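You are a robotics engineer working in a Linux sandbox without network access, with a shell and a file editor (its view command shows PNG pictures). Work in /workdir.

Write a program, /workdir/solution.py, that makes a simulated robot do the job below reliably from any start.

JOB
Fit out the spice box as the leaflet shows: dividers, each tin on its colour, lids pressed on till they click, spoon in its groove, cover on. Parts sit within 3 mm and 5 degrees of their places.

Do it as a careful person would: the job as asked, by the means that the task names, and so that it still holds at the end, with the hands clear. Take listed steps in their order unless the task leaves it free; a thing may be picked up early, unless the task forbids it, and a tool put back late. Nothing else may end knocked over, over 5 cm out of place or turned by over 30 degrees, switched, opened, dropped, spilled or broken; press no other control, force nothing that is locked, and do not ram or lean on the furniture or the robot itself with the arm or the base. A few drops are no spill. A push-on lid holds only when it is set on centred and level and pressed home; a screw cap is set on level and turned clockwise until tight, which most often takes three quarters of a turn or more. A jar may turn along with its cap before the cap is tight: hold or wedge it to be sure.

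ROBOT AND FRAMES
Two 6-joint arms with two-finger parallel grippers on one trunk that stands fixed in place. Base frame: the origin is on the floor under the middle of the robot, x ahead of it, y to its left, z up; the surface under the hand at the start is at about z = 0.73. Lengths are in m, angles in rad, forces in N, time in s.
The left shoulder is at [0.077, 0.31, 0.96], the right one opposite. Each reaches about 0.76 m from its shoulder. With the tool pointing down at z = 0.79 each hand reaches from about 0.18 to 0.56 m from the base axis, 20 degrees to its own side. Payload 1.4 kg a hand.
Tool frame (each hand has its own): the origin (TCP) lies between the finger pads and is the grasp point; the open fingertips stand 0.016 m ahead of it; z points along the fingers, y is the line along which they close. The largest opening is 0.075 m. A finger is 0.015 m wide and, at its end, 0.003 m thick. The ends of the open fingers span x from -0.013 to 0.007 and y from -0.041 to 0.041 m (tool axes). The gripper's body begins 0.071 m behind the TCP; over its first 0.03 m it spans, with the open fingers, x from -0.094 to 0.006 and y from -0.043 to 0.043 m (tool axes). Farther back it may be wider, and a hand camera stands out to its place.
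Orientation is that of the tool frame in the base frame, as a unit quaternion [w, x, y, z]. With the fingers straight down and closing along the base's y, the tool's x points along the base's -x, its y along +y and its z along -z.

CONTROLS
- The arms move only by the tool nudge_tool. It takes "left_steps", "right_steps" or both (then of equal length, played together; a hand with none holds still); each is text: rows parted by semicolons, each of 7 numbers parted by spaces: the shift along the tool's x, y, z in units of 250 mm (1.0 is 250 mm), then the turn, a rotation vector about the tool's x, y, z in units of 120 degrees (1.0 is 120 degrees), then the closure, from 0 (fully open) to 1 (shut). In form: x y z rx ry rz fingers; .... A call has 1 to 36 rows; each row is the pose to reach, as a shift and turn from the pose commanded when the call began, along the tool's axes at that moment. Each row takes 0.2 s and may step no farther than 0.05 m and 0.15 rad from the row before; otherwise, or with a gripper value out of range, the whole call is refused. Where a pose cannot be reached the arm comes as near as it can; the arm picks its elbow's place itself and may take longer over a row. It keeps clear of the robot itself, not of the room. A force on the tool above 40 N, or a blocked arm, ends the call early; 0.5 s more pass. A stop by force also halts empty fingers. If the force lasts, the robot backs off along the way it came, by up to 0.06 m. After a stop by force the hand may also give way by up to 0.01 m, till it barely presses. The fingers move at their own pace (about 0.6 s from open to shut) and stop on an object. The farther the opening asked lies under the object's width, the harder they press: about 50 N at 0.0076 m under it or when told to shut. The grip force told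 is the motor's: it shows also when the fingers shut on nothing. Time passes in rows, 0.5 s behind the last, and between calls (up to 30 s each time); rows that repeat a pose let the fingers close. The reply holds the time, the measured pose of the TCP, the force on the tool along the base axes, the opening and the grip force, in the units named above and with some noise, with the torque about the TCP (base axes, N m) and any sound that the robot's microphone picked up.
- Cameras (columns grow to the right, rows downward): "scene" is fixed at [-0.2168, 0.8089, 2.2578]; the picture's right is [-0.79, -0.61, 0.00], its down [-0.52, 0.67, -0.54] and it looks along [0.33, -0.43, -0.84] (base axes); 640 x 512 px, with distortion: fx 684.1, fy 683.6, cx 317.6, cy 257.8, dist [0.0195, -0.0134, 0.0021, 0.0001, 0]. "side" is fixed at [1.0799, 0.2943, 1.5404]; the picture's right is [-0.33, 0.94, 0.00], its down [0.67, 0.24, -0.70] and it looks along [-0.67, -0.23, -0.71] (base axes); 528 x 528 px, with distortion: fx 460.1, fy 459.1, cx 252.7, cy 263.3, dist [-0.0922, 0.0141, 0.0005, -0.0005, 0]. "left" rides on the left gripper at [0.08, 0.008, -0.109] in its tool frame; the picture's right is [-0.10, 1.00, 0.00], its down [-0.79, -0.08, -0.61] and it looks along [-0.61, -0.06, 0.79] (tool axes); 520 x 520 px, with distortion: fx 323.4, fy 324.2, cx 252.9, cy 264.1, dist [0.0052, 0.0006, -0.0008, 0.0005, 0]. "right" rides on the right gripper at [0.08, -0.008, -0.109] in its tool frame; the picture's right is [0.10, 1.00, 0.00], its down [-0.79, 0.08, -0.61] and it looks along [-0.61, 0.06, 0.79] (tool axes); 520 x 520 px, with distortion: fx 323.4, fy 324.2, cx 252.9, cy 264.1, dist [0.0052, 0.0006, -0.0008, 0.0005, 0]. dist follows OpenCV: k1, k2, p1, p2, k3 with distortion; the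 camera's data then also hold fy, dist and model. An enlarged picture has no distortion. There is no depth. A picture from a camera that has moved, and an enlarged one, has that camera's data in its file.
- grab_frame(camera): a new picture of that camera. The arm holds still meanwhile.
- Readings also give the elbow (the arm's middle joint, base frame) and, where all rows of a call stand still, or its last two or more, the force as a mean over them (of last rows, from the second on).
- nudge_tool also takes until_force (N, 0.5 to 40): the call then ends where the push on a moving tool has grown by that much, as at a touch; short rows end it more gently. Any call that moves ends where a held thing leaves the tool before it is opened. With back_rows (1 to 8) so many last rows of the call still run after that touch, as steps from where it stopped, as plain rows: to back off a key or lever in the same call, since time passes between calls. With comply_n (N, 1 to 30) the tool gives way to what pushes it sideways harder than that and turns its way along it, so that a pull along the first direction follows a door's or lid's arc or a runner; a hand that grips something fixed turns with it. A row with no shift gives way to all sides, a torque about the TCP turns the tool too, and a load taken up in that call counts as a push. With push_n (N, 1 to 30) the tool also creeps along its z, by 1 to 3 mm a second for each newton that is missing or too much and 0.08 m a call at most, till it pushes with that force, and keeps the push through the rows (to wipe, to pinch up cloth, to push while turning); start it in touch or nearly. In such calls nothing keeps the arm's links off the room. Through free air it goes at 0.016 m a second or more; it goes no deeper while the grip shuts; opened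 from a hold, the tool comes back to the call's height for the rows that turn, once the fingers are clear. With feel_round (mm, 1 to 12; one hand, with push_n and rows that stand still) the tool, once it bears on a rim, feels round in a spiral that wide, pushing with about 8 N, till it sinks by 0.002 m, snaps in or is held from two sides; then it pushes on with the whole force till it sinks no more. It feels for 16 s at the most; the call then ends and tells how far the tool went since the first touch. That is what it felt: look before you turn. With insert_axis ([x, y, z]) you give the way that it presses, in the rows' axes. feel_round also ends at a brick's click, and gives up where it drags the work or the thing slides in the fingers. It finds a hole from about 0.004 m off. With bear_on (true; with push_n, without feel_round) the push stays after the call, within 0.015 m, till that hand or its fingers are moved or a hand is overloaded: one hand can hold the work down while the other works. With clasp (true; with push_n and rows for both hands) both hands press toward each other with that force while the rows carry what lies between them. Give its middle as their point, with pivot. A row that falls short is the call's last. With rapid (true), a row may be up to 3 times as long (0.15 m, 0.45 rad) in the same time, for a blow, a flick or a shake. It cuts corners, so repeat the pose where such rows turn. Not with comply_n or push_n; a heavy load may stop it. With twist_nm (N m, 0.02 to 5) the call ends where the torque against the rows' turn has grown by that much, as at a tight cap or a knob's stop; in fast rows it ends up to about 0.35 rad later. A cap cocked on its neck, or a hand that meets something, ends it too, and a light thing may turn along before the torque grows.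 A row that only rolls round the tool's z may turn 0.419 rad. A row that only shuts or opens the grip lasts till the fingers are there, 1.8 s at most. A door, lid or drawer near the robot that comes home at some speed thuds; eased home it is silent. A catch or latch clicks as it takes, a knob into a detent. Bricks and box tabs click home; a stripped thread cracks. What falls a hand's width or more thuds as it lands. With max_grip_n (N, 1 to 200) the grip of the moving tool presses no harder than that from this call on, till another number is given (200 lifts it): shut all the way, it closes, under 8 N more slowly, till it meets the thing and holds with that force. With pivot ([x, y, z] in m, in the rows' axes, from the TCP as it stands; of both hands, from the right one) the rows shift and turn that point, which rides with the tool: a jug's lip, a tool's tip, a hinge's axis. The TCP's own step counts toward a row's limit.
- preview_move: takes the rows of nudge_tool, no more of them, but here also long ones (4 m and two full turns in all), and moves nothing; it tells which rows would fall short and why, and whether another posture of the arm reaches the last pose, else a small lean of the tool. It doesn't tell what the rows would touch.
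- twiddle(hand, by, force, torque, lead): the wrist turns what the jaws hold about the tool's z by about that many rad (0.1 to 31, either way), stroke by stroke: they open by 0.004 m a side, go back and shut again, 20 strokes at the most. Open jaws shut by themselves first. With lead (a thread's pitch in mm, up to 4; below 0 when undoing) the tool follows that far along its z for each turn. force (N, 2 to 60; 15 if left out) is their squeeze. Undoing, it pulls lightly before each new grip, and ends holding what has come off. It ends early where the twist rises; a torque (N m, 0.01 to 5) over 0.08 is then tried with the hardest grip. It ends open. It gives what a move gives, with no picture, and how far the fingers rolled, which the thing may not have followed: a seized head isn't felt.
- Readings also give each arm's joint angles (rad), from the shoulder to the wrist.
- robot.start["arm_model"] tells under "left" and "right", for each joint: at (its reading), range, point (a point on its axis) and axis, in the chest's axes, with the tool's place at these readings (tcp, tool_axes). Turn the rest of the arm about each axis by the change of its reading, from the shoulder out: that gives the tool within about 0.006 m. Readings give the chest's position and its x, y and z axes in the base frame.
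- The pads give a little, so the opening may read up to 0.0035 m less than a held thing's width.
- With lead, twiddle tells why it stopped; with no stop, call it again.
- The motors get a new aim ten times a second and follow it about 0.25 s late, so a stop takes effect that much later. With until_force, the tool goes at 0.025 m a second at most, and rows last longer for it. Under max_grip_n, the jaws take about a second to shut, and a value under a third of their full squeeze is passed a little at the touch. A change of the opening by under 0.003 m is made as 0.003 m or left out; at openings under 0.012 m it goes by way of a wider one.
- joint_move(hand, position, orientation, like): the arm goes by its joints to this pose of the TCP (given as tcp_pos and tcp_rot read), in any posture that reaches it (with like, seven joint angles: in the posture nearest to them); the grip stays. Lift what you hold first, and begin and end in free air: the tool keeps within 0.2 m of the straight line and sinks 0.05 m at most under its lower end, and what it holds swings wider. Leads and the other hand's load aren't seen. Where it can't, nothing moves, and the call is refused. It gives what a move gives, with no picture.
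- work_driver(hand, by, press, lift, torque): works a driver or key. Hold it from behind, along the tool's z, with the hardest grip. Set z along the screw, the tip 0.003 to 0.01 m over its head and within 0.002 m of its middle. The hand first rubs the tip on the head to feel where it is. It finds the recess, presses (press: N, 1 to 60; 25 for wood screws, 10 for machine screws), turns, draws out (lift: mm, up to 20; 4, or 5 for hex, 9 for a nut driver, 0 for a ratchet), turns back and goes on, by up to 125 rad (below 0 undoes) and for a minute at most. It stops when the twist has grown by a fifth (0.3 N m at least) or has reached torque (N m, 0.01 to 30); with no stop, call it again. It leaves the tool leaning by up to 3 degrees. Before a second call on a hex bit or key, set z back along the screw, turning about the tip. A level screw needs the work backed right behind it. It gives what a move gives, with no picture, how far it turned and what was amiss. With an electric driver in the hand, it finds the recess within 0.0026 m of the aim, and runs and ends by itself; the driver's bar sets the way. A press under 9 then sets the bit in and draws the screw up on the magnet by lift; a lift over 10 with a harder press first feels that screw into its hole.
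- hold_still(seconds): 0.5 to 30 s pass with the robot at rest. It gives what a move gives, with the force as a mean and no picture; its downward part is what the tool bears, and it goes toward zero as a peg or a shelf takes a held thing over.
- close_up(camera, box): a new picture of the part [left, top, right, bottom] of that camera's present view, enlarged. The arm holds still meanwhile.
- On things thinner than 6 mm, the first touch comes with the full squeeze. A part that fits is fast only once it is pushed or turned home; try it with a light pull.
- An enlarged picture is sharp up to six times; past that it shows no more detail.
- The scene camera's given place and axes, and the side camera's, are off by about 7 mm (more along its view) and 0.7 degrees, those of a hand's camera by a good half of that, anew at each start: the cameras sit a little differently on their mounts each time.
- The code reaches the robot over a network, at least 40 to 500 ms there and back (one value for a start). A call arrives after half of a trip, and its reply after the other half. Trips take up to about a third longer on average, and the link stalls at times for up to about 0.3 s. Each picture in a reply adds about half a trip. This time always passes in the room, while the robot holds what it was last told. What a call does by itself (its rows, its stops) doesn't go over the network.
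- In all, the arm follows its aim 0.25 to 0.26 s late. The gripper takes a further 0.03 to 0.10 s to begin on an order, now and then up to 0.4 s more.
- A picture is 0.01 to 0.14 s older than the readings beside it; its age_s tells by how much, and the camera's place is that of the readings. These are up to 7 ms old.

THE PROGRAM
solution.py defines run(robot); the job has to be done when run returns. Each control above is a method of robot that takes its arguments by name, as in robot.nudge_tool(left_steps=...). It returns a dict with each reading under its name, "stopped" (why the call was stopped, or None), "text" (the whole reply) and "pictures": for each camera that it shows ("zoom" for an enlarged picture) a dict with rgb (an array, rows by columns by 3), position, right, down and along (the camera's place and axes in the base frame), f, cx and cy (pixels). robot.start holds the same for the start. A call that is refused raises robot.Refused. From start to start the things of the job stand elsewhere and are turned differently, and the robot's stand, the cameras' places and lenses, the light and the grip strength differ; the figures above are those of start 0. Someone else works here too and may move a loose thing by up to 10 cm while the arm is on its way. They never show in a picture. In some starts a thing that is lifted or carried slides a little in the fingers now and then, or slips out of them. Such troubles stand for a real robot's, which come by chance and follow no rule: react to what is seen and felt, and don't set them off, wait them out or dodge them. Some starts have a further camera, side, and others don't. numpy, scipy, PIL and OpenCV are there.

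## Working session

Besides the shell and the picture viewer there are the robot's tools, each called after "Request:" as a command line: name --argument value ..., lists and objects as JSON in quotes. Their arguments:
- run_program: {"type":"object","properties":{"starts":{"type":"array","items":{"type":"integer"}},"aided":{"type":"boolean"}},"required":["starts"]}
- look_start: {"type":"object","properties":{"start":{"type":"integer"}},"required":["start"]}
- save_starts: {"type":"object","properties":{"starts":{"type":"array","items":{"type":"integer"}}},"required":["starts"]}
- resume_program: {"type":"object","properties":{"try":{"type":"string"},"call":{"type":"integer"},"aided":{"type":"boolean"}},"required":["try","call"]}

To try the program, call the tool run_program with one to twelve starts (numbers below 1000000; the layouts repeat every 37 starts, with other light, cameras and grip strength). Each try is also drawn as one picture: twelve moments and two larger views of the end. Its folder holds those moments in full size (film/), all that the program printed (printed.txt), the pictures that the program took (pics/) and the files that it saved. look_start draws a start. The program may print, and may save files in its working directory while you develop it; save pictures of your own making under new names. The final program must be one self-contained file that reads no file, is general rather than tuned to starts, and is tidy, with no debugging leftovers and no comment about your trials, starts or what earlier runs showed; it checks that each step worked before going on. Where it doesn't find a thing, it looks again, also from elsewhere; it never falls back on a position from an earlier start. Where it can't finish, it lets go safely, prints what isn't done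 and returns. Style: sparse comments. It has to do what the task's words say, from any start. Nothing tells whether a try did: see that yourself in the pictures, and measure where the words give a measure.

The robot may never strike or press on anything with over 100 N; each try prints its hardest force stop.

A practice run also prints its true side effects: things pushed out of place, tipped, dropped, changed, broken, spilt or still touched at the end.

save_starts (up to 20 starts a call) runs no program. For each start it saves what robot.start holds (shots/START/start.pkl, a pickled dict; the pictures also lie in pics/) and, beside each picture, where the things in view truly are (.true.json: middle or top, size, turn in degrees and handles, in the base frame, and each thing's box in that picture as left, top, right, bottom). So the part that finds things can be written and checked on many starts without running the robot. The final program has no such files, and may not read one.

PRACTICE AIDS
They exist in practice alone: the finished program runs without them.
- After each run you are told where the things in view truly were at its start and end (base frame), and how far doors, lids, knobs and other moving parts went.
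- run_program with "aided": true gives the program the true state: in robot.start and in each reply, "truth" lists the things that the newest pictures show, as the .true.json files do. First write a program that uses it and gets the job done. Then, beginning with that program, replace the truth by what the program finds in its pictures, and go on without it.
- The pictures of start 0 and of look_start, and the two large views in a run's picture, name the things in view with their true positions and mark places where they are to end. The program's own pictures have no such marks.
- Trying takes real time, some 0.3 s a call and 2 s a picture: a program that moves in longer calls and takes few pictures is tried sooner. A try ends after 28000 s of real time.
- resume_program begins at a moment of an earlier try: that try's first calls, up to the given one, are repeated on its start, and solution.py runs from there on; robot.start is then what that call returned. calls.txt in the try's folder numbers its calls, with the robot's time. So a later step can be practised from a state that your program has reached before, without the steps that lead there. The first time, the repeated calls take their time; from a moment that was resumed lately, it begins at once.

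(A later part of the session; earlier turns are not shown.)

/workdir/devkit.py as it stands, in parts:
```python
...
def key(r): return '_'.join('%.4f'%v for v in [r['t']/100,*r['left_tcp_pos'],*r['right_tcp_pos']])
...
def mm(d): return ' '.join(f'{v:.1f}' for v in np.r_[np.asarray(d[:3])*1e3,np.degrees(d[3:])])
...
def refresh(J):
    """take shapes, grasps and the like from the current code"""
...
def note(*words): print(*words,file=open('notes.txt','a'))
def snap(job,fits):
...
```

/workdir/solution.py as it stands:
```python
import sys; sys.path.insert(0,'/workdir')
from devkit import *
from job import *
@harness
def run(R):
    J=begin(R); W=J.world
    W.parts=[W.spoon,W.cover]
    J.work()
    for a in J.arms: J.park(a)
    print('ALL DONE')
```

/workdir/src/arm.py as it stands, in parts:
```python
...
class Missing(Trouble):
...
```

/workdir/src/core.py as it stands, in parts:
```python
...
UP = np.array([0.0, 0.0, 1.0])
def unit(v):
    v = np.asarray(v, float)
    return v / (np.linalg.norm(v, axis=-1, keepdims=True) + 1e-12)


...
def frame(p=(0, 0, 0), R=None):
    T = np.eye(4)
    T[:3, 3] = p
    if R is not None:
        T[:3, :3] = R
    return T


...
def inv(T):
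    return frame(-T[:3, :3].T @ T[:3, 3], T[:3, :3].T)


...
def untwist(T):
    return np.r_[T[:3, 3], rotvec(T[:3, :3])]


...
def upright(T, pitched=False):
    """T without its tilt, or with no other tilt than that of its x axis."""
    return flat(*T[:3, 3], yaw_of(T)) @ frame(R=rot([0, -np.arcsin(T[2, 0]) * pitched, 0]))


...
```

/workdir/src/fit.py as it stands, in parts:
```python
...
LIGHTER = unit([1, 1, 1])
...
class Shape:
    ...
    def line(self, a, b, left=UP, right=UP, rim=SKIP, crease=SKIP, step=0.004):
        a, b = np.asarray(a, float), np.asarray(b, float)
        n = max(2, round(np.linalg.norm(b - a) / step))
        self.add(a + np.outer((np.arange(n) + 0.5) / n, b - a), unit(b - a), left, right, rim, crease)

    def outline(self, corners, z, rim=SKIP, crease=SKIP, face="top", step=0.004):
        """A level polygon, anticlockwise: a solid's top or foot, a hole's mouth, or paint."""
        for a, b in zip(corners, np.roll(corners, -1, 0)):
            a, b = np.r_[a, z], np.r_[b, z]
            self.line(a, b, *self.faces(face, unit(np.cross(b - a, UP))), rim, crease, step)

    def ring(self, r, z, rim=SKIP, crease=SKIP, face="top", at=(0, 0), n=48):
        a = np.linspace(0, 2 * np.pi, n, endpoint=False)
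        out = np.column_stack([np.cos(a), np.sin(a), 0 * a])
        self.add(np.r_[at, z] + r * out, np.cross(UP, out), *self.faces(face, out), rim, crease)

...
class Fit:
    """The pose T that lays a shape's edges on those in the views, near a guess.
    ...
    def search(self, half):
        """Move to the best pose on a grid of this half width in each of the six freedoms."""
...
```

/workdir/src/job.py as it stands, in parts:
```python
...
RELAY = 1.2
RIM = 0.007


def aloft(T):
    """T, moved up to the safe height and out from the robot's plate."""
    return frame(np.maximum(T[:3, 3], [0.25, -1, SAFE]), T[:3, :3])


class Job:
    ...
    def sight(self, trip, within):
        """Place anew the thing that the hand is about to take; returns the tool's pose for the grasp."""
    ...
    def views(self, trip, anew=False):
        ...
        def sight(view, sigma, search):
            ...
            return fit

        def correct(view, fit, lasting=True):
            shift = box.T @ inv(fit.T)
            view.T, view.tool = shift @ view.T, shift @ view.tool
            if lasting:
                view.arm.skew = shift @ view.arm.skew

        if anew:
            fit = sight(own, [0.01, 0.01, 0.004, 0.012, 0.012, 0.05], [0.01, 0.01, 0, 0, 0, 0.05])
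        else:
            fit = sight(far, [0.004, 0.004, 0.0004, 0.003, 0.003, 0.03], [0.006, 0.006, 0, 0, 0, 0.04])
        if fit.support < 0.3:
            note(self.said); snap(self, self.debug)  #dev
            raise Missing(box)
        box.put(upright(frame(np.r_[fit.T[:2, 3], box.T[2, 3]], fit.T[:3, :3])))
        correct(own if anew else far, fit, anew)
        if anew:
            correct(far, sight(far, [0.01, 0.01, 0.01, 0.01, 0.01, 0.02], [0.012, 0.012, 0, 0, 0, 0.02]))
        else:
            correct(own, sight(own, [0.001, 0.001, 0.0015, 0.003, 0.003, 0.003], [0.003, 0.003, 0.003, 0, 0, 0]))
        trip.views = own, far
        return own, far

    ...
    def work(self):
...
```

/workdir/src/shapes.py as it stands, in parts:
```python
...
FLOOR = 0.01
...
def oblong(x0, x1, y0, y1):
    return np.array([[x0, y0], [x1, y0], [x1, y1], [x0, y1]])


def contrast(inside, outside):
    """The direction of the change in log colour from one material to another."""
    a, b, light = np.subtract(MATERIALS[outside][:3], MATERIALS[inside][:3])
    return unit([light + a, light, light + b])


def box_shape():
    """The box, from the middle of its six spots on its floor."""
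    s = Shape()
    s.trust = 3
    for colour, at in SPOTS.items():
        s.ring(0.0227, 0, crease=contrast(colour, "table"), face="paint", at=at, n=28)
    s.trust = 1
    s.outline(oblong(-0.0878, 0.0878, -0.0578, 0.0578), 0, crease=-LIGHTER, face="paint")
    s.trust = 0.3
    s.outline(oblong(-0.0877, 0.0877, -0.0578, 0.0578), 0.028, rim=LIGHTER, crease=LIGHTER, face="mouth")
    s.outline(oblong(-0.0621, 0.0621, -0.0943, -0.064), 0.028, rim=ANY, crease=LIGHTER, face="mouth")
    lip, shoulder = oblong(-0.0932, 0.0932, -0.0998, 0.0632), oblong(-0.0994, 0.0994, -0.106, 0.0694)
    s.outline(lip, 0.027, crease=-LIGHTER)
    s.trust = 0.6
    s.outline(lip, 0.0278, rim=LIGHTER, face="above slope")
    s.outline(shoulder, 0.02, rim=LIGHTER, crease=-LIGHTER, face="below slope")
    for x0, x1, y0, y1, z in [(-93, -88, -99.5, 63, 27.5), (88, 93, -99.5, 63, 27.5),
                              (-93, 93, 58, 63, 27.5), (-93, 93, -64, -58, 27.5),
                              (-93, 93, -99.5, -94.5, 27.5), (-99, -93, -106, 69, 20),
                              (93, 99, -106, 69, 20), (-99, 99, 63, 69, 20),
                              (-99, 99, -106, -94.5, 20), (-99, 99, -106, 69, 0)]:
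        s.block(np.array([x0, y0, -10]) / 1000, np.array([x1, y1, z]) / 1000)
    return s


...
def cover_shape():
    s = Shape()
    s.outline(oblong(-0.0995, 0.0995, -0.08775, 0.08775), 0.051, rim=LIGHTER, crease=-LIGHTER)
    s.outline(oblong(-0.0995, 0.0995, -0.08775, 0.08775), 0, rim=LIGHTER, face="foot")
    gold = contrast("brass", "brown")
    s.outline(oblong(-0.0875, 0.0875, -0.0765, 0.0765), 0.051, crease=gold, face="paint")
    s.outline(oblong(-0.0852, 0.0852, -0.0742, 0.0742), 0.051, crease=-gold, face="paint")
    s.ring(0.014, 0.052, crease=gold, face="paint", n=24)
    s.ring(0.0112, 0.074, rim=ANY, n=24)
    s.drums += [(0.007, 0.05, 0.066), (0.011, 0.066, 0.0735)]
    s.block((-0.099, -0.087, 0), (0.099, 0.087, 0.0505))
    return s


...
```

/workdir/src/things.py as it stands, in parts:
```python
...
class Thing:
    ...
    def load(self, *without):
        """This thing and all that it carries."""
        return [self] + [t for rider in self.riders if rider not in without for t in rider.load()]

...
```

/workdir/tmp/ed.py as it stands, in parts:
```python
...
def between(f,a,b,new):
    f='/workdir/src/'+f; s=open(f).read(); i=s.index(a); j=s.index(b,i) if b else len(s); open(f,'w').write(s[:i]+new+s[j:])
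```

```bash
cd /workdir && for s in 11 21; do echo == $s; cut -c1-230 runs/036_start$s/notes.txt | head -40; ls runs/036_start$s/ | head -50 | tr '\n' ' '; done
```

```text
== 11
survey ['rac62', 'red60', 'yel62', 'gre59', 'blu68', 'bla51', 'pur54', 'lid85', 'lid85', 'lid83', 'lid76', 'lid71', 'lid58', 'spo74', 'cov39']
box left draw cost 0.32 far 4.284 0.045 0.0034685115495750518
 seen 0.72/405 -1.5 1.0 -0.5 -0.1 0.2 0.2 c 42
 seen 0.68/334 -0.4 0.3 -0.0 -0.1 0.0 0.0 c 44
 trim 0 0.0 0.0 0.0 0.0
 drawn -21.6 0.7 2.6 -0.1 -5.1 -0.2 [8.2, -3.8, -0.8]
 find box 0 2 0.73 c 50
spoon left final cost 0.47 lean 10 bend 1.18 1.00 t 115.6 call 50
 seen 0.97/113 -1.6 -4.1 5.8 0.3 1.8 2.1 c 52
 seen 0.86/96 0.9 0.3 -0.8 1.2 -0.5 0.1 c 54
 trim 6 -0.1 -1.9 -2.3 0.0
 grip 0.0049 58.7
  obs -6.9 -0.6 62.9 -0.2 3.5 0.6 | 0.68/98 0.3 -0.1 1.7 -0.1 1.6 0.1 | 0.90/407 1.1 0.0 0.9 0.1 0.1 -0.0 0.85/525 -3.6 -3.0 0.6 0.1 0.0 0.2 | F 0.7 c 67
  obs -1.4 -0.5 27.5 0.2 0.4 0.0 | 0.62/84 0.3 -0.1 1.4 -0.1 1.5 0.1 | 0.82/438 0.1 0.2 0.0 0.0 -0.0 -0.0 0.93/363 -1.1 0.2 -0.4 0.0 0.0 0.2 | F 1.5 c 70
  obs 0.9 0.8 6.9 0.0 -0.2 0.0 | 0.64/86 0.5 0.1 1.4 -0.1 1.3 0.2 | 0.79/400 0.2 0.2 0.1 0.0 0.0 0.0 0.90/311 -0.1 -0.2 0.3 0.0 0.0 0.0 | F 1.2 c 73
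  obs -0.7 0.2 1.4 -0.1 -0.0 0.1 | 0.79/106 0.4 0.2 1.3 -0.1 1.5 0.2 | 0.81/397 -0.4 0.2 0.1 0.0 0.0 -0.0 0.90/300 1.2 -0.4 -0.1 0.0 0.0 -0.1 | F 1.5 c 76
  rests -0.9 -0.2 0.1 0.1 0.7 -0.5 | 0.77/171 | 0.84/510 0.1 0.2 0.2 0.0 0.0 -0.0 0.94/375 -0.5 0.4 1.9 0.0 -0.1 0.1 c 80
   others
cover left final cost 1.29 lean 20 bend 0.98 0.88 t 183.3 call 81
 seen 0.64/240 -0.8 -1.2 -0.8 0.3 0.1 -0.1 c 83
 seen 0.64/218 0.0 -0.6 -0.1 -0.0 0.1 -0.1 c 85
 trim 0 0.6 0.2 -0.5 -0.1
 grip 0.0228 58.8
 0.00/0 0.0 0.0 0.0 0.0 0.0 0.0
TROUBLE the box is not where it was c 90
SHORT t: 214.1
TROUBLE the right arm does not get to its place c 95
SHORT t: 222.4
TROUBLE joint_move was refused: it found no way there; nothing moved c 99
TROUBLE joint_move was refused: it found no way there; nothing moved c 101
TROUBLE joint_move was refused: it found no way there; nothing moved c 103
TROUBLE joint_move was refused: it found no way there; nothing moved c 105
TROUBLE joint_move was refused: it found no way there; nothing moved c 107
TROUBLE joint_move was refused: it found no way there; nothing moved c 109
TROUBLE joint_move was refused: it found no way there; nothing moved c 111
calls.txt d0042.png d0044.png d0052.png d0054.png d0067.png d0070.png d0073.png d0076.png d0080.png d0083.png d0085.png film film.png log.pkl notes.txt pics printed.txt solution.py == 21
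SHORT t: 22.1
survey ['rac46', 'red56', 'yel54', 'gre58', 'blu57', 'bla44', 'pur58', 'lid91', 'lid91', 'lid89', 'lid84', 'lid83', 'lid75', 'spo71', 'cov46']
spoon left final cost 0.88 lean 0 bend 2.43 1.78 t 70.4 call 41
SHORT t: 75.2
 seen 0.63/73 2.2 2.8 3.9 -0.5 -5.7 -0.5 c 44
 seen 0.74/86 -1.1 3.1 4.2 -1.3 6.4 -0.1 c 46
 trim 1 0.2 0.6 0.1 0.2
 grip 0.0051 52.0
  obs 0.2 -1.0 59.8 0.2 5.0 0.8 | 0.54/68 -2.7 -0.7 1.8 -0.3 11.0 1.2 | 0.82/431 -0.6 0.6 0.5 -0.1 0.1 -0.1 0.88/591 1.3 -3.2 0.2 -0.0 -0.1 0.4 | F 1.5 c 54
  obs 0.9 1.2 26.8 -0.1 1.7 -0.1 | 0.60/78 -2.5 -0.8 2.9 -0.3 12.5 1.2 | 0.86/543 0.0 0.2 0.1 0.0 -0.0 -0.0 0.81/381 -1.1 -1.1 0.3 0.0 -0.1 0.3 | F 0.9 c 57
  obs 0.8 -1.6 7.0 0.0 -0.1 0.1 | 0.57/73 -2.1 -1.3 2.7 -0.3 12.5 1.1 | 0.85/549 -0.0 0.1 0.1 0.0 -0.0 -0.0 0.84/324 -0.1 0.4 0.1 0.0 0.0 -0.0 | F -0.8 c 60
  obs -2.1 0.7 1.7 0.0 0.2 0.1 | 0.59/76 -2.2 -1.6 2.4 -0.3 12.6 1.1 | 0.85/541 -0.1 0.1 0.1 0.0 -0.0 -0.0 0.85/311 0.6 -0.0 -0.2 0.0 0.0 -0.1 | F 0.8 c 63
  obs -0.8 -0.2 1.6 -0.0 -0.0 0.1 | 0.55/71 -2.2 -1.7 2.4 -0.3 12.6 1.1 | 0.87/550 0.1 0.2 0.1 -0.0 -0.0 -0.0 0.85/312 0.1 0.0 -0.1 0.0 0.0 -0.0 | F 4.0 c 67
  rests -1.0 1.9 0.6 -2.1 0.4 -0.5 | 0.73/152 | 0.88/595 -0.1 -0.0 0.0 0.0 -0.0 -0.0 0.83/414 0.5 -0.2 0.6 -0.0 0.0 0.0 c 71
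   others
cover left final cost 0.08 lean 0 bend 1.00 1.33 t 124.2 call 72
 seen 0.59/264 -1.3 -0.7 0.4 0.1 -0.0 0.1 c 74
 seen 0.63/252 1.6 -0.2 0.6 -0.0 0.0 0.1 c 76
 trim 3 0.5 0.7 -0.6 0.2
 grip 0.023 51.5
 0.00/0 0.0 0.8 0.0 0.0 0.0 0.0
TROUBLE the box is not where it was c 84
SHORT t: 153.6
TROUBLE the right arm does not get to its place c 87
SHORT t: 156.8
TROUBLE the right arm does not get to its place c 90
SHORT t: 160.2
TROUBLE the right arm does not get to its place c 93
SHORT t: 163.5
TROUBLE the right arm does not get to its place c 96
SHORT t: 166.7
TROUBLE the right arm does not get to its place c 99
SHORT t: 169.9
TROUBLE the right arm does not get to its place c 102
SHORT t: 173.1
TROUBLE the right arm does not get to its place c 105
SHORT t: 176.3
TROUBLE the right arm does not get to its place c 108
calls.txt d0044.png d0046.png d0054.png d0057.png d0060.png d0063.png d0067.png d0071.png d0074.png d0076.png film film.png log.pkl notes.txt pics printed.txt solution.py 
```

```bash
cd /workdir && ls runs/036_start21/pics | tail -12; sed -n 78,90p runs/036_start21/calls.txt | cut -c1-200; cat tmp/tile.py; cat tmp/ck.py; cat tmp/ed.py
```

```text
086_left.json
086_left.png
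087_zoom.json
087_zoom.png
092_left.json
092_left.png
094_left.json
094_left.png
103_left.json
103_left.png
104_zoom.json
104_zoom.png
78 138.9 s nudge_tool
79 140.1 s nudge_tool
80 141.5 s nudge_tool
81 143.2 s nudge_tool
82 149.1 s nudge_tool
83 149.5 s grab_frame
84 149.9 s close_up
85 150.9 s nudge_tool
86 153.6 s nudge_tool
87 154.6 s joint_move
88 155.5 s nudge_tool
89 156.8 s nudge_tool
90 157.7 s joint_move
import sys, cv2, numpy as np
out=sys.argv[1]; cols=int(sys.argv[2]); W=int(sys.argv[3]); fs=sys.argv[4:]
T=[]
for f in fs:
    im=cv2.imread(f); sc=W/max(im.shape[:2]); im=cv2.resize(im,None,fx=sc,fy=sc,interpolation=cv2.INTER_AREA if sc<1 else cv2.INTER_CUBIC)
    T.append((im,f))
H=max(t.shape[0] for t,_ in T)
U=[]
for im,f in T:
    t=np.zeros((H,W,3),np.uint8); t[:im.shape[0],:im.shape[1]]=im[:H,:W]
    cv2.putText(t,f.split('/')[-1][:-4],(3,15),0,0.5,(0,255,255),1); U.append(t)
while len(U)%cols: U.append(np.zeros((H,W,3),np.uint8))
cv2.imwrite(out,np.vstack([np.hstack(U[i:i+cols]) for i in range(0,len(U),cols)]))
import sys; sys.path.insert(0,'/workdir')
from devkit import *; from job import *
def load(start,name):
    """latest checkpoint with this name whose start matches"""
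    L=pickle.load(open(sorted(glob.glob(f'/workdir/runs/*_start{start}/log.pkl'))[-1],'rb'))
    best=None
    for f in sorted(glob.glob('/workdir/ck/*.pkl'),key=os.path.getmtime,reverse=True):
        J,n,nm=pickle.load(open(f,'rb'))
        if nm==name and J.start0['left_tcp_pos']==pickle.load(open(f'/workdir/shots/{start}/start.pkl','rb'))['left_tcp_pos']:
            import devkit
            for a in J.arms: a.lens=a.lens or 1
            devkit.refresh(J); return J
def sub(f,a,b,n=1):
    f='/workdir/src/'+f; s=open(f).read(); assert a in s,(f,a); open(f,'w').write(s.replace(a,b,n))
def between(f,a,b,new):
    f='/workdir/src/'+f; s=open(f).read(); i=s.index(a); j=s.index(b,i) if b else len(s); open(f,'w').write(s[:i]+new+s[j:])
```

View /workdir/runs/036_start21/film.png

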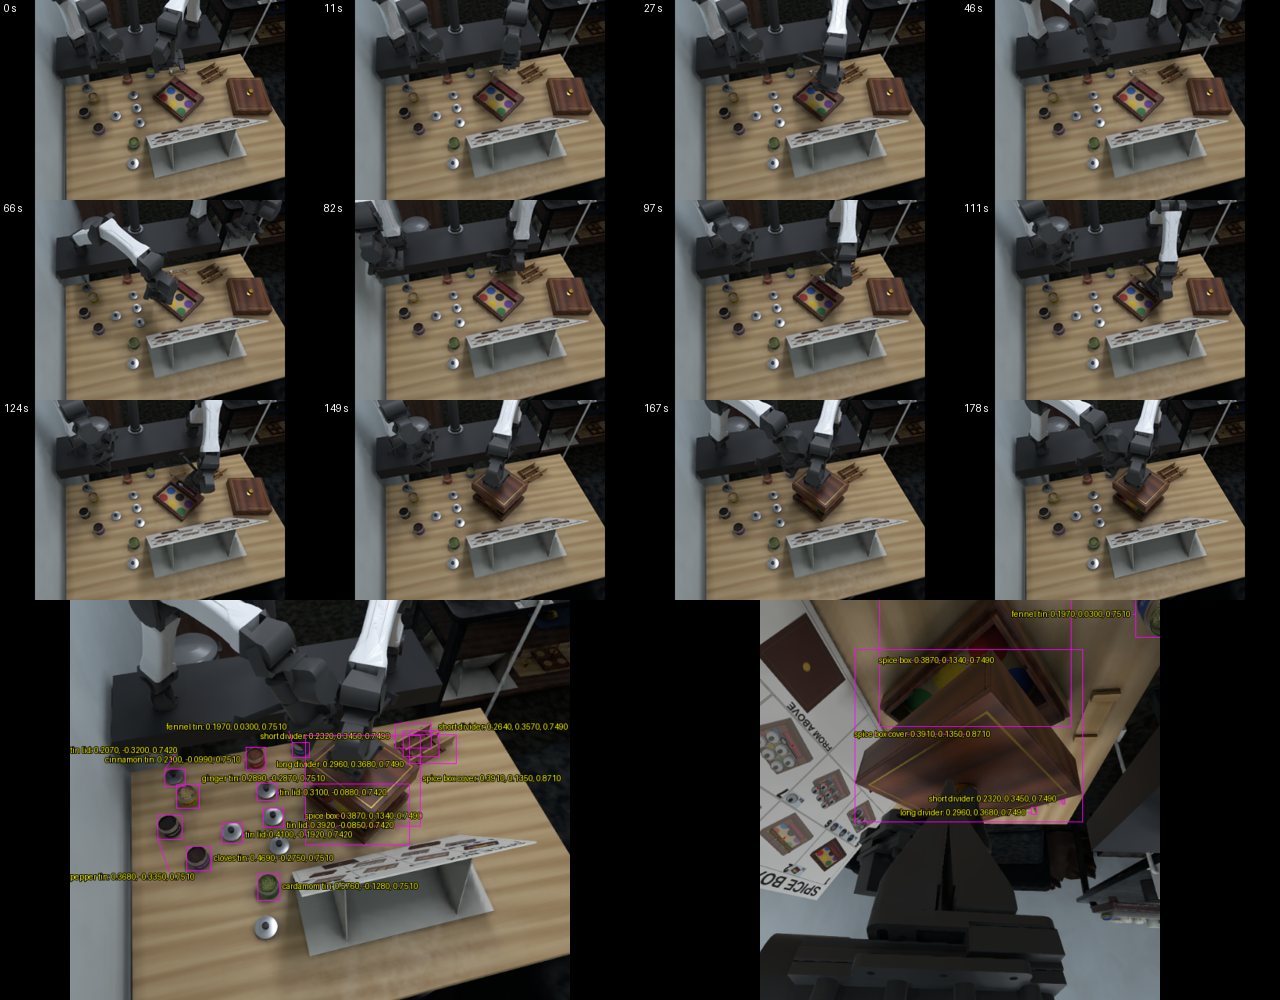

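```bash
cd /workdir && ./py tmp/tile.py tmp/a.png 4 420 runs/036_start21/pics/103_left.png runs/036_start21/pics/104_zoom.png $(ls runs/036_start11/pics/*_left.png | tail -1) $(ls runs/036_start11/pics/*_zoom.png | tail -1) $(ls runs/036_start12/pics/*.png | tail -2) $(ls runs/036_start20/pics/*.png | tail -2)
```

```text
(no output)
```

View /workdir/tmp/a.png

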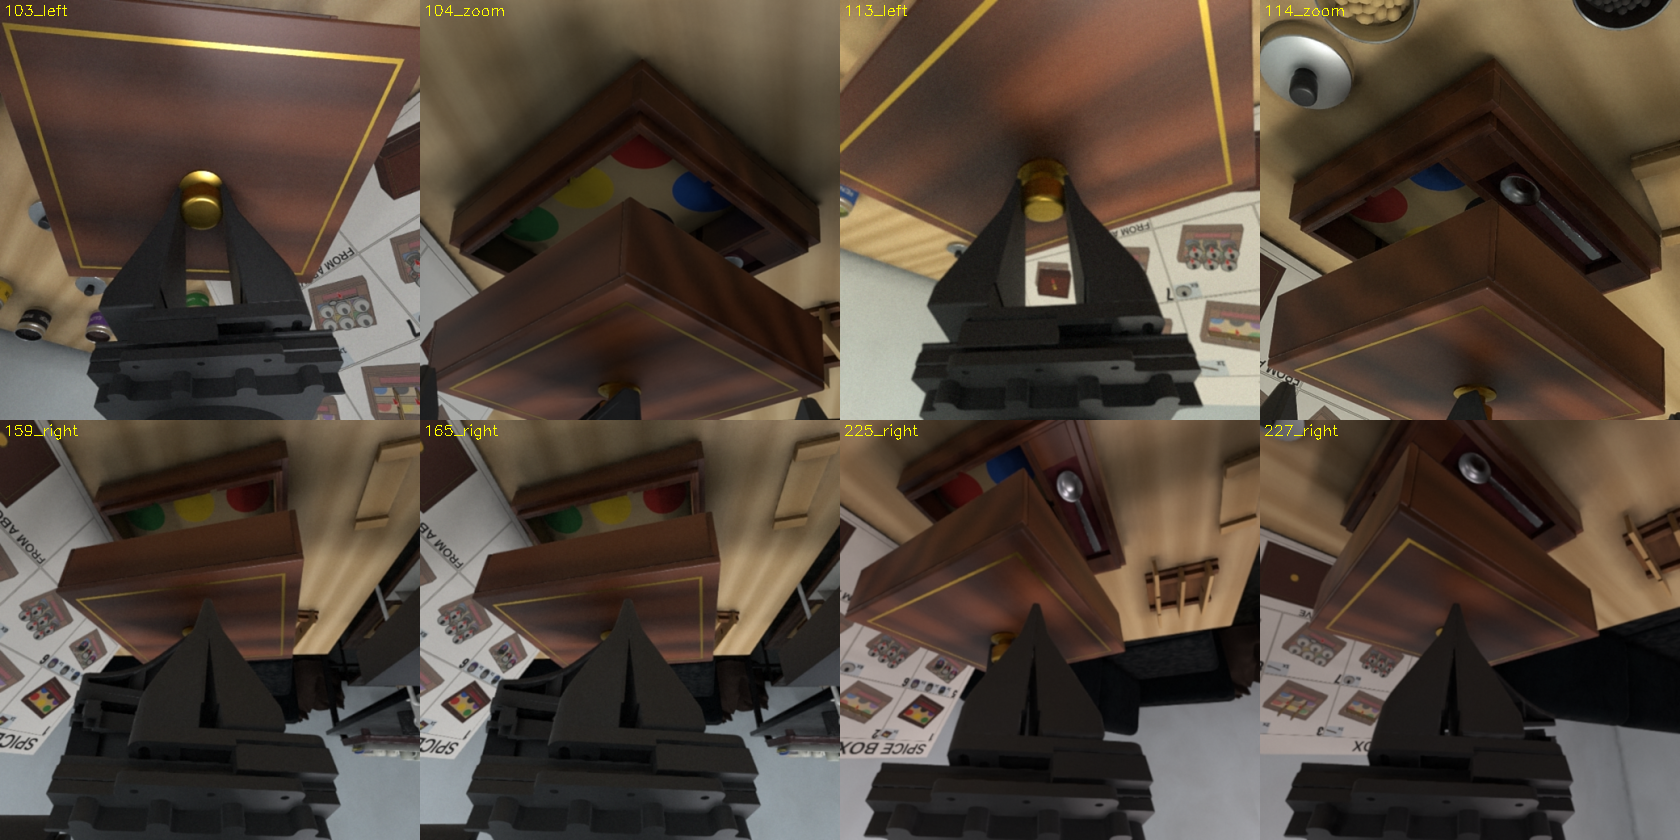

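```bash
cd /workdir && cat off.py dv.py | head -60; cat dry.py | head -70; cat lg.py; cat runs/036_start21/printed.txt | head; cat runs/036_start21/pics/104_zoom.json
```

```text
"""offline access to recorded runs"""
import sys; sys.path.insert(0,'/workdir')
from dv import *
from arm import *
from find import *
class Stub:
    Refused=Exception
def load(run):
    log=pickle.load(open(run+'/log.pkl','rb')); r=Stub(); r.start=log[0][2]; L=Link(r); A={h:Arm(L,h) for h in('left','right')}
    fs=sorted(glob.glob(run+'/pics/*.png')); V=[]; last=r.start
    def mk(f,h,n):
        v=View(loadpic(f)); v.arm=A[h]; v.opening=last[h+'_opening']; v.name=f.split('/')[-1][:-4]; v.n=n; v.last=last; A[h].place(v); V.append(v)
    for h in A: mk(run+f'/pics/000_{h}.png',h,0)
    fs=[f for f in fs if '/000_' not in f]; T={}
    for n,(name,k,rep,t) in enumerate(log):
        if 'left_tcp_pos' in rep: last=rep
        if name in('grab_frame','close_up'):
            f=fs.pop(0)
            if k['camera'] in A: mk(f,k['camera'],n)
        for t in rep.get('truth',[]):
            if not any(np.linalg.norm(np.subtract(o['centre'],t['centre']))<.005 for o in T.get(t['name'],[])): T.setdefault(t['name'],[]).append(t)
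    return A,V,T,log
def boxT(T):
    b=T['spice box'][0]; return flat(*b['centre'][:2],.74,np.radians(b['yaw']))@flat(0,.01825)
RUNS=sorted(glob.glob('/workdir/runs/01[12]_start*'))
from calib import *
def calib_run(run,verbose=False):
    A,V,T,log=load(run); S=[]; fits=[]
    for h,a in A.items():
        vs=[v for v in V if v.arm is a]
        sup=find_mount(a,[v for v in vs if v.opening>.07][:7])
        for v in vs: a.place(v)
        for v in vs[:12]:
            f=sight_box(v,(.25,.7,-.1,.35))
            if f: S.append((v,inv(v.T)@f.T,f.info)); fits.append(f)
            if verbose: print(v.name,f and (round(f.support,2),f.count))
    B=fits[0].T; B,m=calibrate(list(A.values()),S,flat(*B[:2,3],.74,yaw_of(B)))
    for v in V: v.arm.place(v)
    return A,V,T,log,B,m,S
def loadcal(run):
    A,V,T,log=load(run); c,B,S=pickle.load(open(run+'/cal.pkl','rb'))
    for h,a in A.items(): a.errors,a.mount=c[h]
    for v in V: v.arm.place(v)
    G=B@inv(boxT(T))
    return A,V,T,B,G
def poseT(t,G,z=.73): 
    P=G@flat(*t['centre'][:2],z,np.radians(t['yaw'])); return flat(*P[:2,3],z,yaw_of(P))
TINS={'cinnamon tin':'red','ginger tin':'yellow','cardamom tin':'green','fennel tin':'blue','pepper tin':'black','cloves tin':'purple'}
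from job import *
def ckjob(name,n=-1):
    L=[pickle.load(open(f,'rb')) for f in sorted(glob.glob('/workdir/ck/*.pkl'),key=__import__('os').path.getmtime)]
    return [l[0] for l in L if l[2]==name][n]
def viewof(f,arm,opening):
    v=View(loadpic(f)); v.arm=arm; v.opening=opening; arm.place(v); return v
import sys; sys.path.insert(0,'/workdir/src')
from core import *
import json, glob, pickle
np.set_printoptions(precision=4,suppress=True,linewidth=170)
def loadpic(f):
    p=json.load(open(f[:-4]+'.json')); p['rgb']=cv2.imread(f)[:,:,::-1].copy(); return p
"""dry run of solution.py on a recorded survey, with a perfect arm and perfect fits: finds plain bugs"""
import sys; sys.path.insert(0,'/workdir')
from off import *; import devkit, job, fit, things, runpy, os, time
def make(run):
    A,V,T,B,G=loadcal(run); log=pickle.load(open(run+'/log.pkl','rb')); s=Stub(); s.start=log[0][2]; J=Job(s); W=J.world
    for a in J.arms: a.errors,a.mount=A[a.name].errors,A[a.name].mount
    vs=[v for v in V if v.n==0 or v.opening<.01]+[v for v in V if v.n and v.opening>.07][::2]
    W.box.put(B); W.find_room(vs); P=Plan(vs); J.bare=P.bare()
    for t in [W.cover,W.rack,*sorted(W.tins,key=lambda t:'black' in t.name),*W.lids,W.spoon]: W.locate(t,P)
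    J.start0=s.start; J.link.robot=None; return J
def dry(J):
    P=loadpic('/workdir/runs/012_start0/pics/018_left.png')
    class Fake:
        Refused=KeyboardInterrupt; start=dict(J.link.last); last=dict(J.link.last,stopped=None,text=''); width=0
        def put(s,h,T):
            q=np.zeros(7); q[JOINTS]=[a for a in J.arms if a.name==h][0].chain.joints(T)
            s.last=dict(s.last,**{h+'_tcp_pos':list(T[:3,3]),h+'_tcp_rot':to_quat(T[:3,:3]),h+'_joint angles':list(q)})
        def nudge_tool(s,**k):
            for h in('left','right'):
                if h+'_steps' in k:
                    r=np.array(k[h+'_steps'].split(';')[-1].split(),float); s.put(h,frame(s.last[h+'_tcp_pos'],from_quat(s.last[h+'_tcp_rot']))@twist(r[:6]*ROW))
                    s.last[h+'_opening']=max(.075*(1-r[6]),Fake.width); s.last["heard"]="snap"
            return s.last
        def hold_still(s,**k): return s.last
        def preview_move(s,**k): return {'text':'every row is in reach'}
        def joint_move(s,hand,position,orientation,like): s.put(hand,frame(position,from_quat(orientation))); return s.last
        def grab_frame(s,camera,**k):
            T=frame(s.last[camera+'_tcp_pos'],from_quat(s.last[camera+'_tcp_rot']))@MOUNT[camera]
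            p=dict(P,position=T[:3,3],right=T[:3,0],down=T[:3,1],along=T[:3,2]); return {'pictures':{camera:p,'zoom':p}}
        close_up=grab_frame
    pick=Job.pick
    def p2(s,trip): Fake.width=trip.grasp.width-.001; return pick(s,trip)
    def fake(s,views,shape,guess,sigma,*a,**k): assert len(sigma)==6; s.T,s.support,s.count,s.spread,s.info=guess,1.,100,np.full(6,1e-4),np.eye(6)*1e8
    def beg(R): J.link.robot=R; devkit.refresh(J); Job.after=lambda *a:None; return J
    init=Fit.__init__; Job.pick=p2; Fit.__init__=fake; devkit.checkpoint=lambda *a:None; devkit.begin=beg
    job.snap=lambda *a:None; os.chdir('/workdir/tmp'); open('notes.txt','w'); t0=time.time(); runpy.run_path('/workdir/solution.py')['run'](Fake())
    print(' '.join(l.split()[0][:3]+':'+(lambda w:w[0][0].upper()+w[1][0]+w[5])(l[max(l.find(' left '),l.find(' right ')):].split()) for l in open('notes.txt') if ' cost ' in l),'%.0fs'%(time.time()-t0))
    Job.pick=pick; Fit.__init__=init
if __name__=='__main__':
    for n in sys.argv[1:] or ['0']:
        f=f'/workdir/tmp/dry{n}.pkl'
        if not os.path.exists(f): pickle.dump(make([r for r in RUNS if r.endswith('start'+n)][0]),open(f,'wb'))
        print(n,end=' '); dry(pickle.load(open(f,'rb')))
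"""lg.py run from to : calls of a run, numbered as in notes"""
import sys,pickle,re
run,a,b=sys.argv[1],int(sys.argv[2]),int(sys.argv[3])
import glob; d=glob.glob(f'/workdir/runs/{run}*')[0]
L=pickle.load(open(d+'/log.pkl','rb')); tot=len([l for l in open(d+'/calls.txt') if l[0].isdigit()]); base=int(open(d+'/calls.txt').read().split('\n')[-2].split()[0])-(len(L)-1)
for i,(name,k,r,t) in enumerate(L):
    if a<=i+base<=b and 't' in r and name not in('grab_frame','close_up'):
        h='right' if 'right_steps' in k or k.get('hand')=='right' else 'left'
        extra=[l for l in r.get('text','').split('\n') if not re.match(r'(t:|left_|right_|chest|left joints|right joints|truth)',l)]
        print(i+base,name[:5],h[0],len(k.get(h+'_steps','').split(';')),r['t'],r[h+'_tcp_pos'],r[h+'_wrist_force'],r[h+'_opening'],[round(v,2) for v in r[h+'_joint angles']] if len(sys.argv)>4 else '',*extra)
S@41 s0@72          ~^^^
  File "solution.py", line 8, in run
    J.work()
    ~~~~~~^^
  File "/workdir/src/job.py", line 610, in work
    raise Trouble(f"the {thing.name} could not be put in its place")
arm.Trouble: the cover could not be put in its place
{"position": [0.2752, -0.2824, 1.0525], "right": [-0.9707, 0.2395, -0.0165], "down": [0.055, 0.289, 0.9558], "along": [0.2336, 0.9269, -0.2938], "f": 871.8, "cx": 266.5, "cy": 553.5, "age_s": 0.132}
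```

```bash
cd /workdir && cat > tmp/rp.py <<'E'
"""replay a recorded run offline from a checkpoint: J=replay('036_start21','s0',stop) ; then call J.work() inside `with until():`"""
import sys; sys.path.insert(0,'/workdir')
from devkit import *; from job import *; import devkit, json, contextlib
class Stop(BaseException): pass
def loadpic(f):
    p=json.load(open(f[:-4]+'.json')); p['rgb']=cv2.imread(f)[:,:,::-1].copy(); return p
class Player:
    Refused=type('Refused',(Exception,),{})
    def __init__(s,d):
        s.L=pickle.load(open(d+'/log.pkl','rb')); s.d=d
        s.base=int([l for l in open(d+'/calls.txt') if l[0].isdigit()][-1].split()[0])-(len(s.L)-1)
        fs=sorted((f for f in glob.glob(d+'/pics/*.png') if '/000_' not in f),key=lambda f:int(os.path.basename(f).split('_')[0]))
        idx=[i for i,l in enumerate(s.L) if l[0] in('grab_frame','close_up')]; fs=fs[len(fs)-len(idx):]
        s.pic=dict(zip(idx,fs)); s.i=0; s.stop=1e9; s.start=s.L[0][2]; s.log=[('start',)]
    def count(s): return s.i+s.base
    def __getattr__(s,name):
        def f(**k):
            if s.count()>=s.stop or s.i+1>=len(s.L): raise Stop
            if s.L[s.i+1][0]=='hold_still' and name!='hold_still': s.i+=1
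            s.i+=1; n,kk,r,_=s.L[s.i]
            if n!=name: print('diverged at',s.count(),n,name); raise Stop
            r=dict(r)
            if s.i in s.pic: r['pictures']={'zoom' if n=='close_up' else k['camera']:loadpic(s.pic[s.i])}
            return r
        return f
def replay(run,name=None,stop=1e9,start=None):
    """name: checkpoint name, or None for the run's beginning; start: use the latest checkpoint before this call"""
    d=glob.glob(f'/workdir/runs/{run}*')[0]; P=Player(d); P.stop=stop
    os.makedirs('/workdir/tmp/rp',exist_ok=True); os.chdir('/workdir/tmp/rp'); [os.remove(f) for f in glob.glob('*')]
    Job.after=lambda *a:None
    if name is None and start is None:
        J=Job(P); return J
    found=[]
    for i,l in enumerate(P.L):
        if 'left_tcp_pos' in l[2] and os.path.exists(f'/workdir/ck/{key(l[2])}.pkl'):
            J,n,nm=pickle.load(open(f'/workdir/ck/{key(l[2])}.pkl','rb'))
            if nm==name or name is None and n<=start: found.append((J,n))
    J,n=found[-1]; P.i=n-P.base; J.link.robot=P
    for a in J.arms:
        if a.lens is None: a.lens=1
    devkit.refresh(J); return J
@contextlib.contextmanager
def until():
    try: yield
    except Stop: pass
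def notes(): print(open('notes.txt').read())
E
./py - <<'E'
from tmp.ed import *
sub('shapes.py','''    s.outline(shoulder, 0.02, rim=LIGHTER, crease=-LIGHTER, face="below slope")
''','''    s.outline(shoulder, 0.02, rim=LIGHTER, crease=-LIGHTER, face="below slope")
    s.outline(shoulder, -FLOOR, rim=LIGHTER, face="foot")
    s.corners(shoulder, -FLOOR, 0.019, LIGHTER)
''')
sub('shapes.py','''    gold = contrast("brass", "brown")
''','''    s.corners(oblong(-0.0995, 0.0995, -0.08775, 0.08775), 0, 0.05, LIGHTER)
    gold = contrast("brass", "brown")
''')
sub('fit.py','''    def ring(self''','''    def corners(self, corners, z0, z1, rim):
        """The upright edges of a prism, where they stand against what lies behind it."""
        sides = unit(np.cross(np.insert(np.roll(corners, -1, 0) - corners, 2, 0, 1), UP))
        for at, before, after in zip(corners, np.roll(sides, 1, 0), sides):
            self.line(np.r_[at, z0], np.r_[at, z1], before, after, rim, step=0.002)

    def ring(self''')
between('job.py','''        if anew:
            fit = sight(own, [0.01''','''        trip.views = own, far''','''        covered = trip.thing is world.cover
        if covered and anew:
            fit = sight(far, *ASKEW)
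        else:
            fit = sight(own, *ELSEWHERE) if anew else sight(far, *NUDGED)
            if fit.support > 0.3:
                box.put(upright(frame(np.r_[fit.T[:2, 3], box.T[2, 3]], fit.T[:3, :3])))
        if fit.support <= 0.3:
            note(self.said); snap(self, self.debug)  #dev
            raise Missing(box)
        correct(own if anew and not covered else far, box.T, fit, anew)
        if covered:
            T = own.tool @ trip.held if arm.holding else trip.thing.T
            fits = [Fit([view], trip.thing.shape, T, ELSEWHERE[0], search=ASKEW[1]) for view in (far, own)]
            self.said += "".join(" c %.2f/%d " % (f.support, f.count) + mm(untwist(inv(T) @ f.T)) for f in fits)  #dev
            self.debug += fits  #dev
            if fits[0].support < 0.3:
                raise Missing(box)
            correct(own, fits[0].T, fits[1])
        elif anew:
            correct(far, box.T, sight(far, *ASKEW))
        else:
            correct(own, box.T, sight(own, *STEADY))
''')
sub('job.py','''        def correct(view, fit, lasting=True):
            shift = box.T @ inv(fit.T)
''','''        def correct(view, T, fit, lasting=True):
            shift = T @ inv(fit.T)
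''')
sub('job.py','''RIM = 0.007
''','''RIM = 0.007
# How far the box may be from where a picture should have it: the spread, and the range to search.
ELSEWHERE = [0.01, 0.01, 0.004, 0.012, 0.012, 0.05], [0.01, 0.01, 0, 0, 0, 0.05]
NUDGED = [0.004, 0.004, 0.0004, 0.003, 0.003, 0.03], [0.006, 0.006, 0, 0, 0, 0.04]
ASKEW = [0.01, 0.01, 0.01, 0.01, 0.01, 0.02], [0.012, 0.012, 0, 0, 0, 0.02]
STEADY = [0.001, 0.001, 0.0015, 0.003, 0.003, 0.003], [0.003, 0.003, 0.003, 0, 0, 0]
''')
E
cat > tmp/t1.py <<'E'
from tmp.rp import *
for s,stop in((21,84),(11,90),(12,98),(20,125)):
    J=replay(f'036_start{s}','s0',stop)
    with until(): J.work()
    print(open('notes.txt').read().split('\n')[-2]); os.system(f'cp d{stop:04d}.png ../c{s}.png')
E
./py tmp/t1.py; ./py tmp/tile.py tmp/a.png 2 1000 tmp/c21.png tmp/c11.png tmp/c12.png tmp/c20.png
```

```text
  obs 2.1 -0.3 60.2 -0.3 -0.4 0.2 | 0.60/548 -0.5 -1.1 0.4 0.2 0.7 0.0 | 0.63/329 0.4 0.4 0.1 -0.0 0.1 -0.0 c 0.61/308 1.0 1.0 0.1 -0.1 0.1 -0.6 c 0.62/248 -1.5 -0.5 1.1 0.2 0.1 -0.3 | F -1.0 c 84
  obs -0.2 1.2 60.0 0.8 0.1 -0.7 | 0.68/564 0.9 0.6 1.0 0.8 -0.5 0.1 | 0.69/402 0.5 0.2 0.4 0.2 0.2 -0.1 c 0.67/334 0.2 -1.1 -0.3 0.3 0.0 -0.0 c 0.68/228 1.2 1.1 1.5 0.8 -0.5 0.2 | F -3.3 c 90
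  obs -2.4 0.6 60.3 0.2 0.4 -0.6 | 0.71/574 0.6 -0.6 1.4 -0.8 0.0 0.2 | 0.56/297 -0.2 0.4 0.1 -0.1 0.0 -0.0 c 0.62/292 -1.2 -0.1 0.4 -0.1 0.3 -0.2 c 0.82/279 -0.0 -0.1 0.9 -0.8 0.1 -0.1 | F -1.3 c 98
  obs 7.8 1.5 54.0 1.0 -1.7 -0.3 | 0.76/622 -0.3 0.4 0.2 0.7 0.0 0.2 | 0.63/353 0.1 0.3 0.2 0.1 0.0 -0.0 c 0.67/319 2.4 -1.6 -0.8 0.4 -0.7 0.0 c 0.89/307 0.6 0.4 0.5 0.5 -0.0 -0.1 | F -2.5 c 125
```

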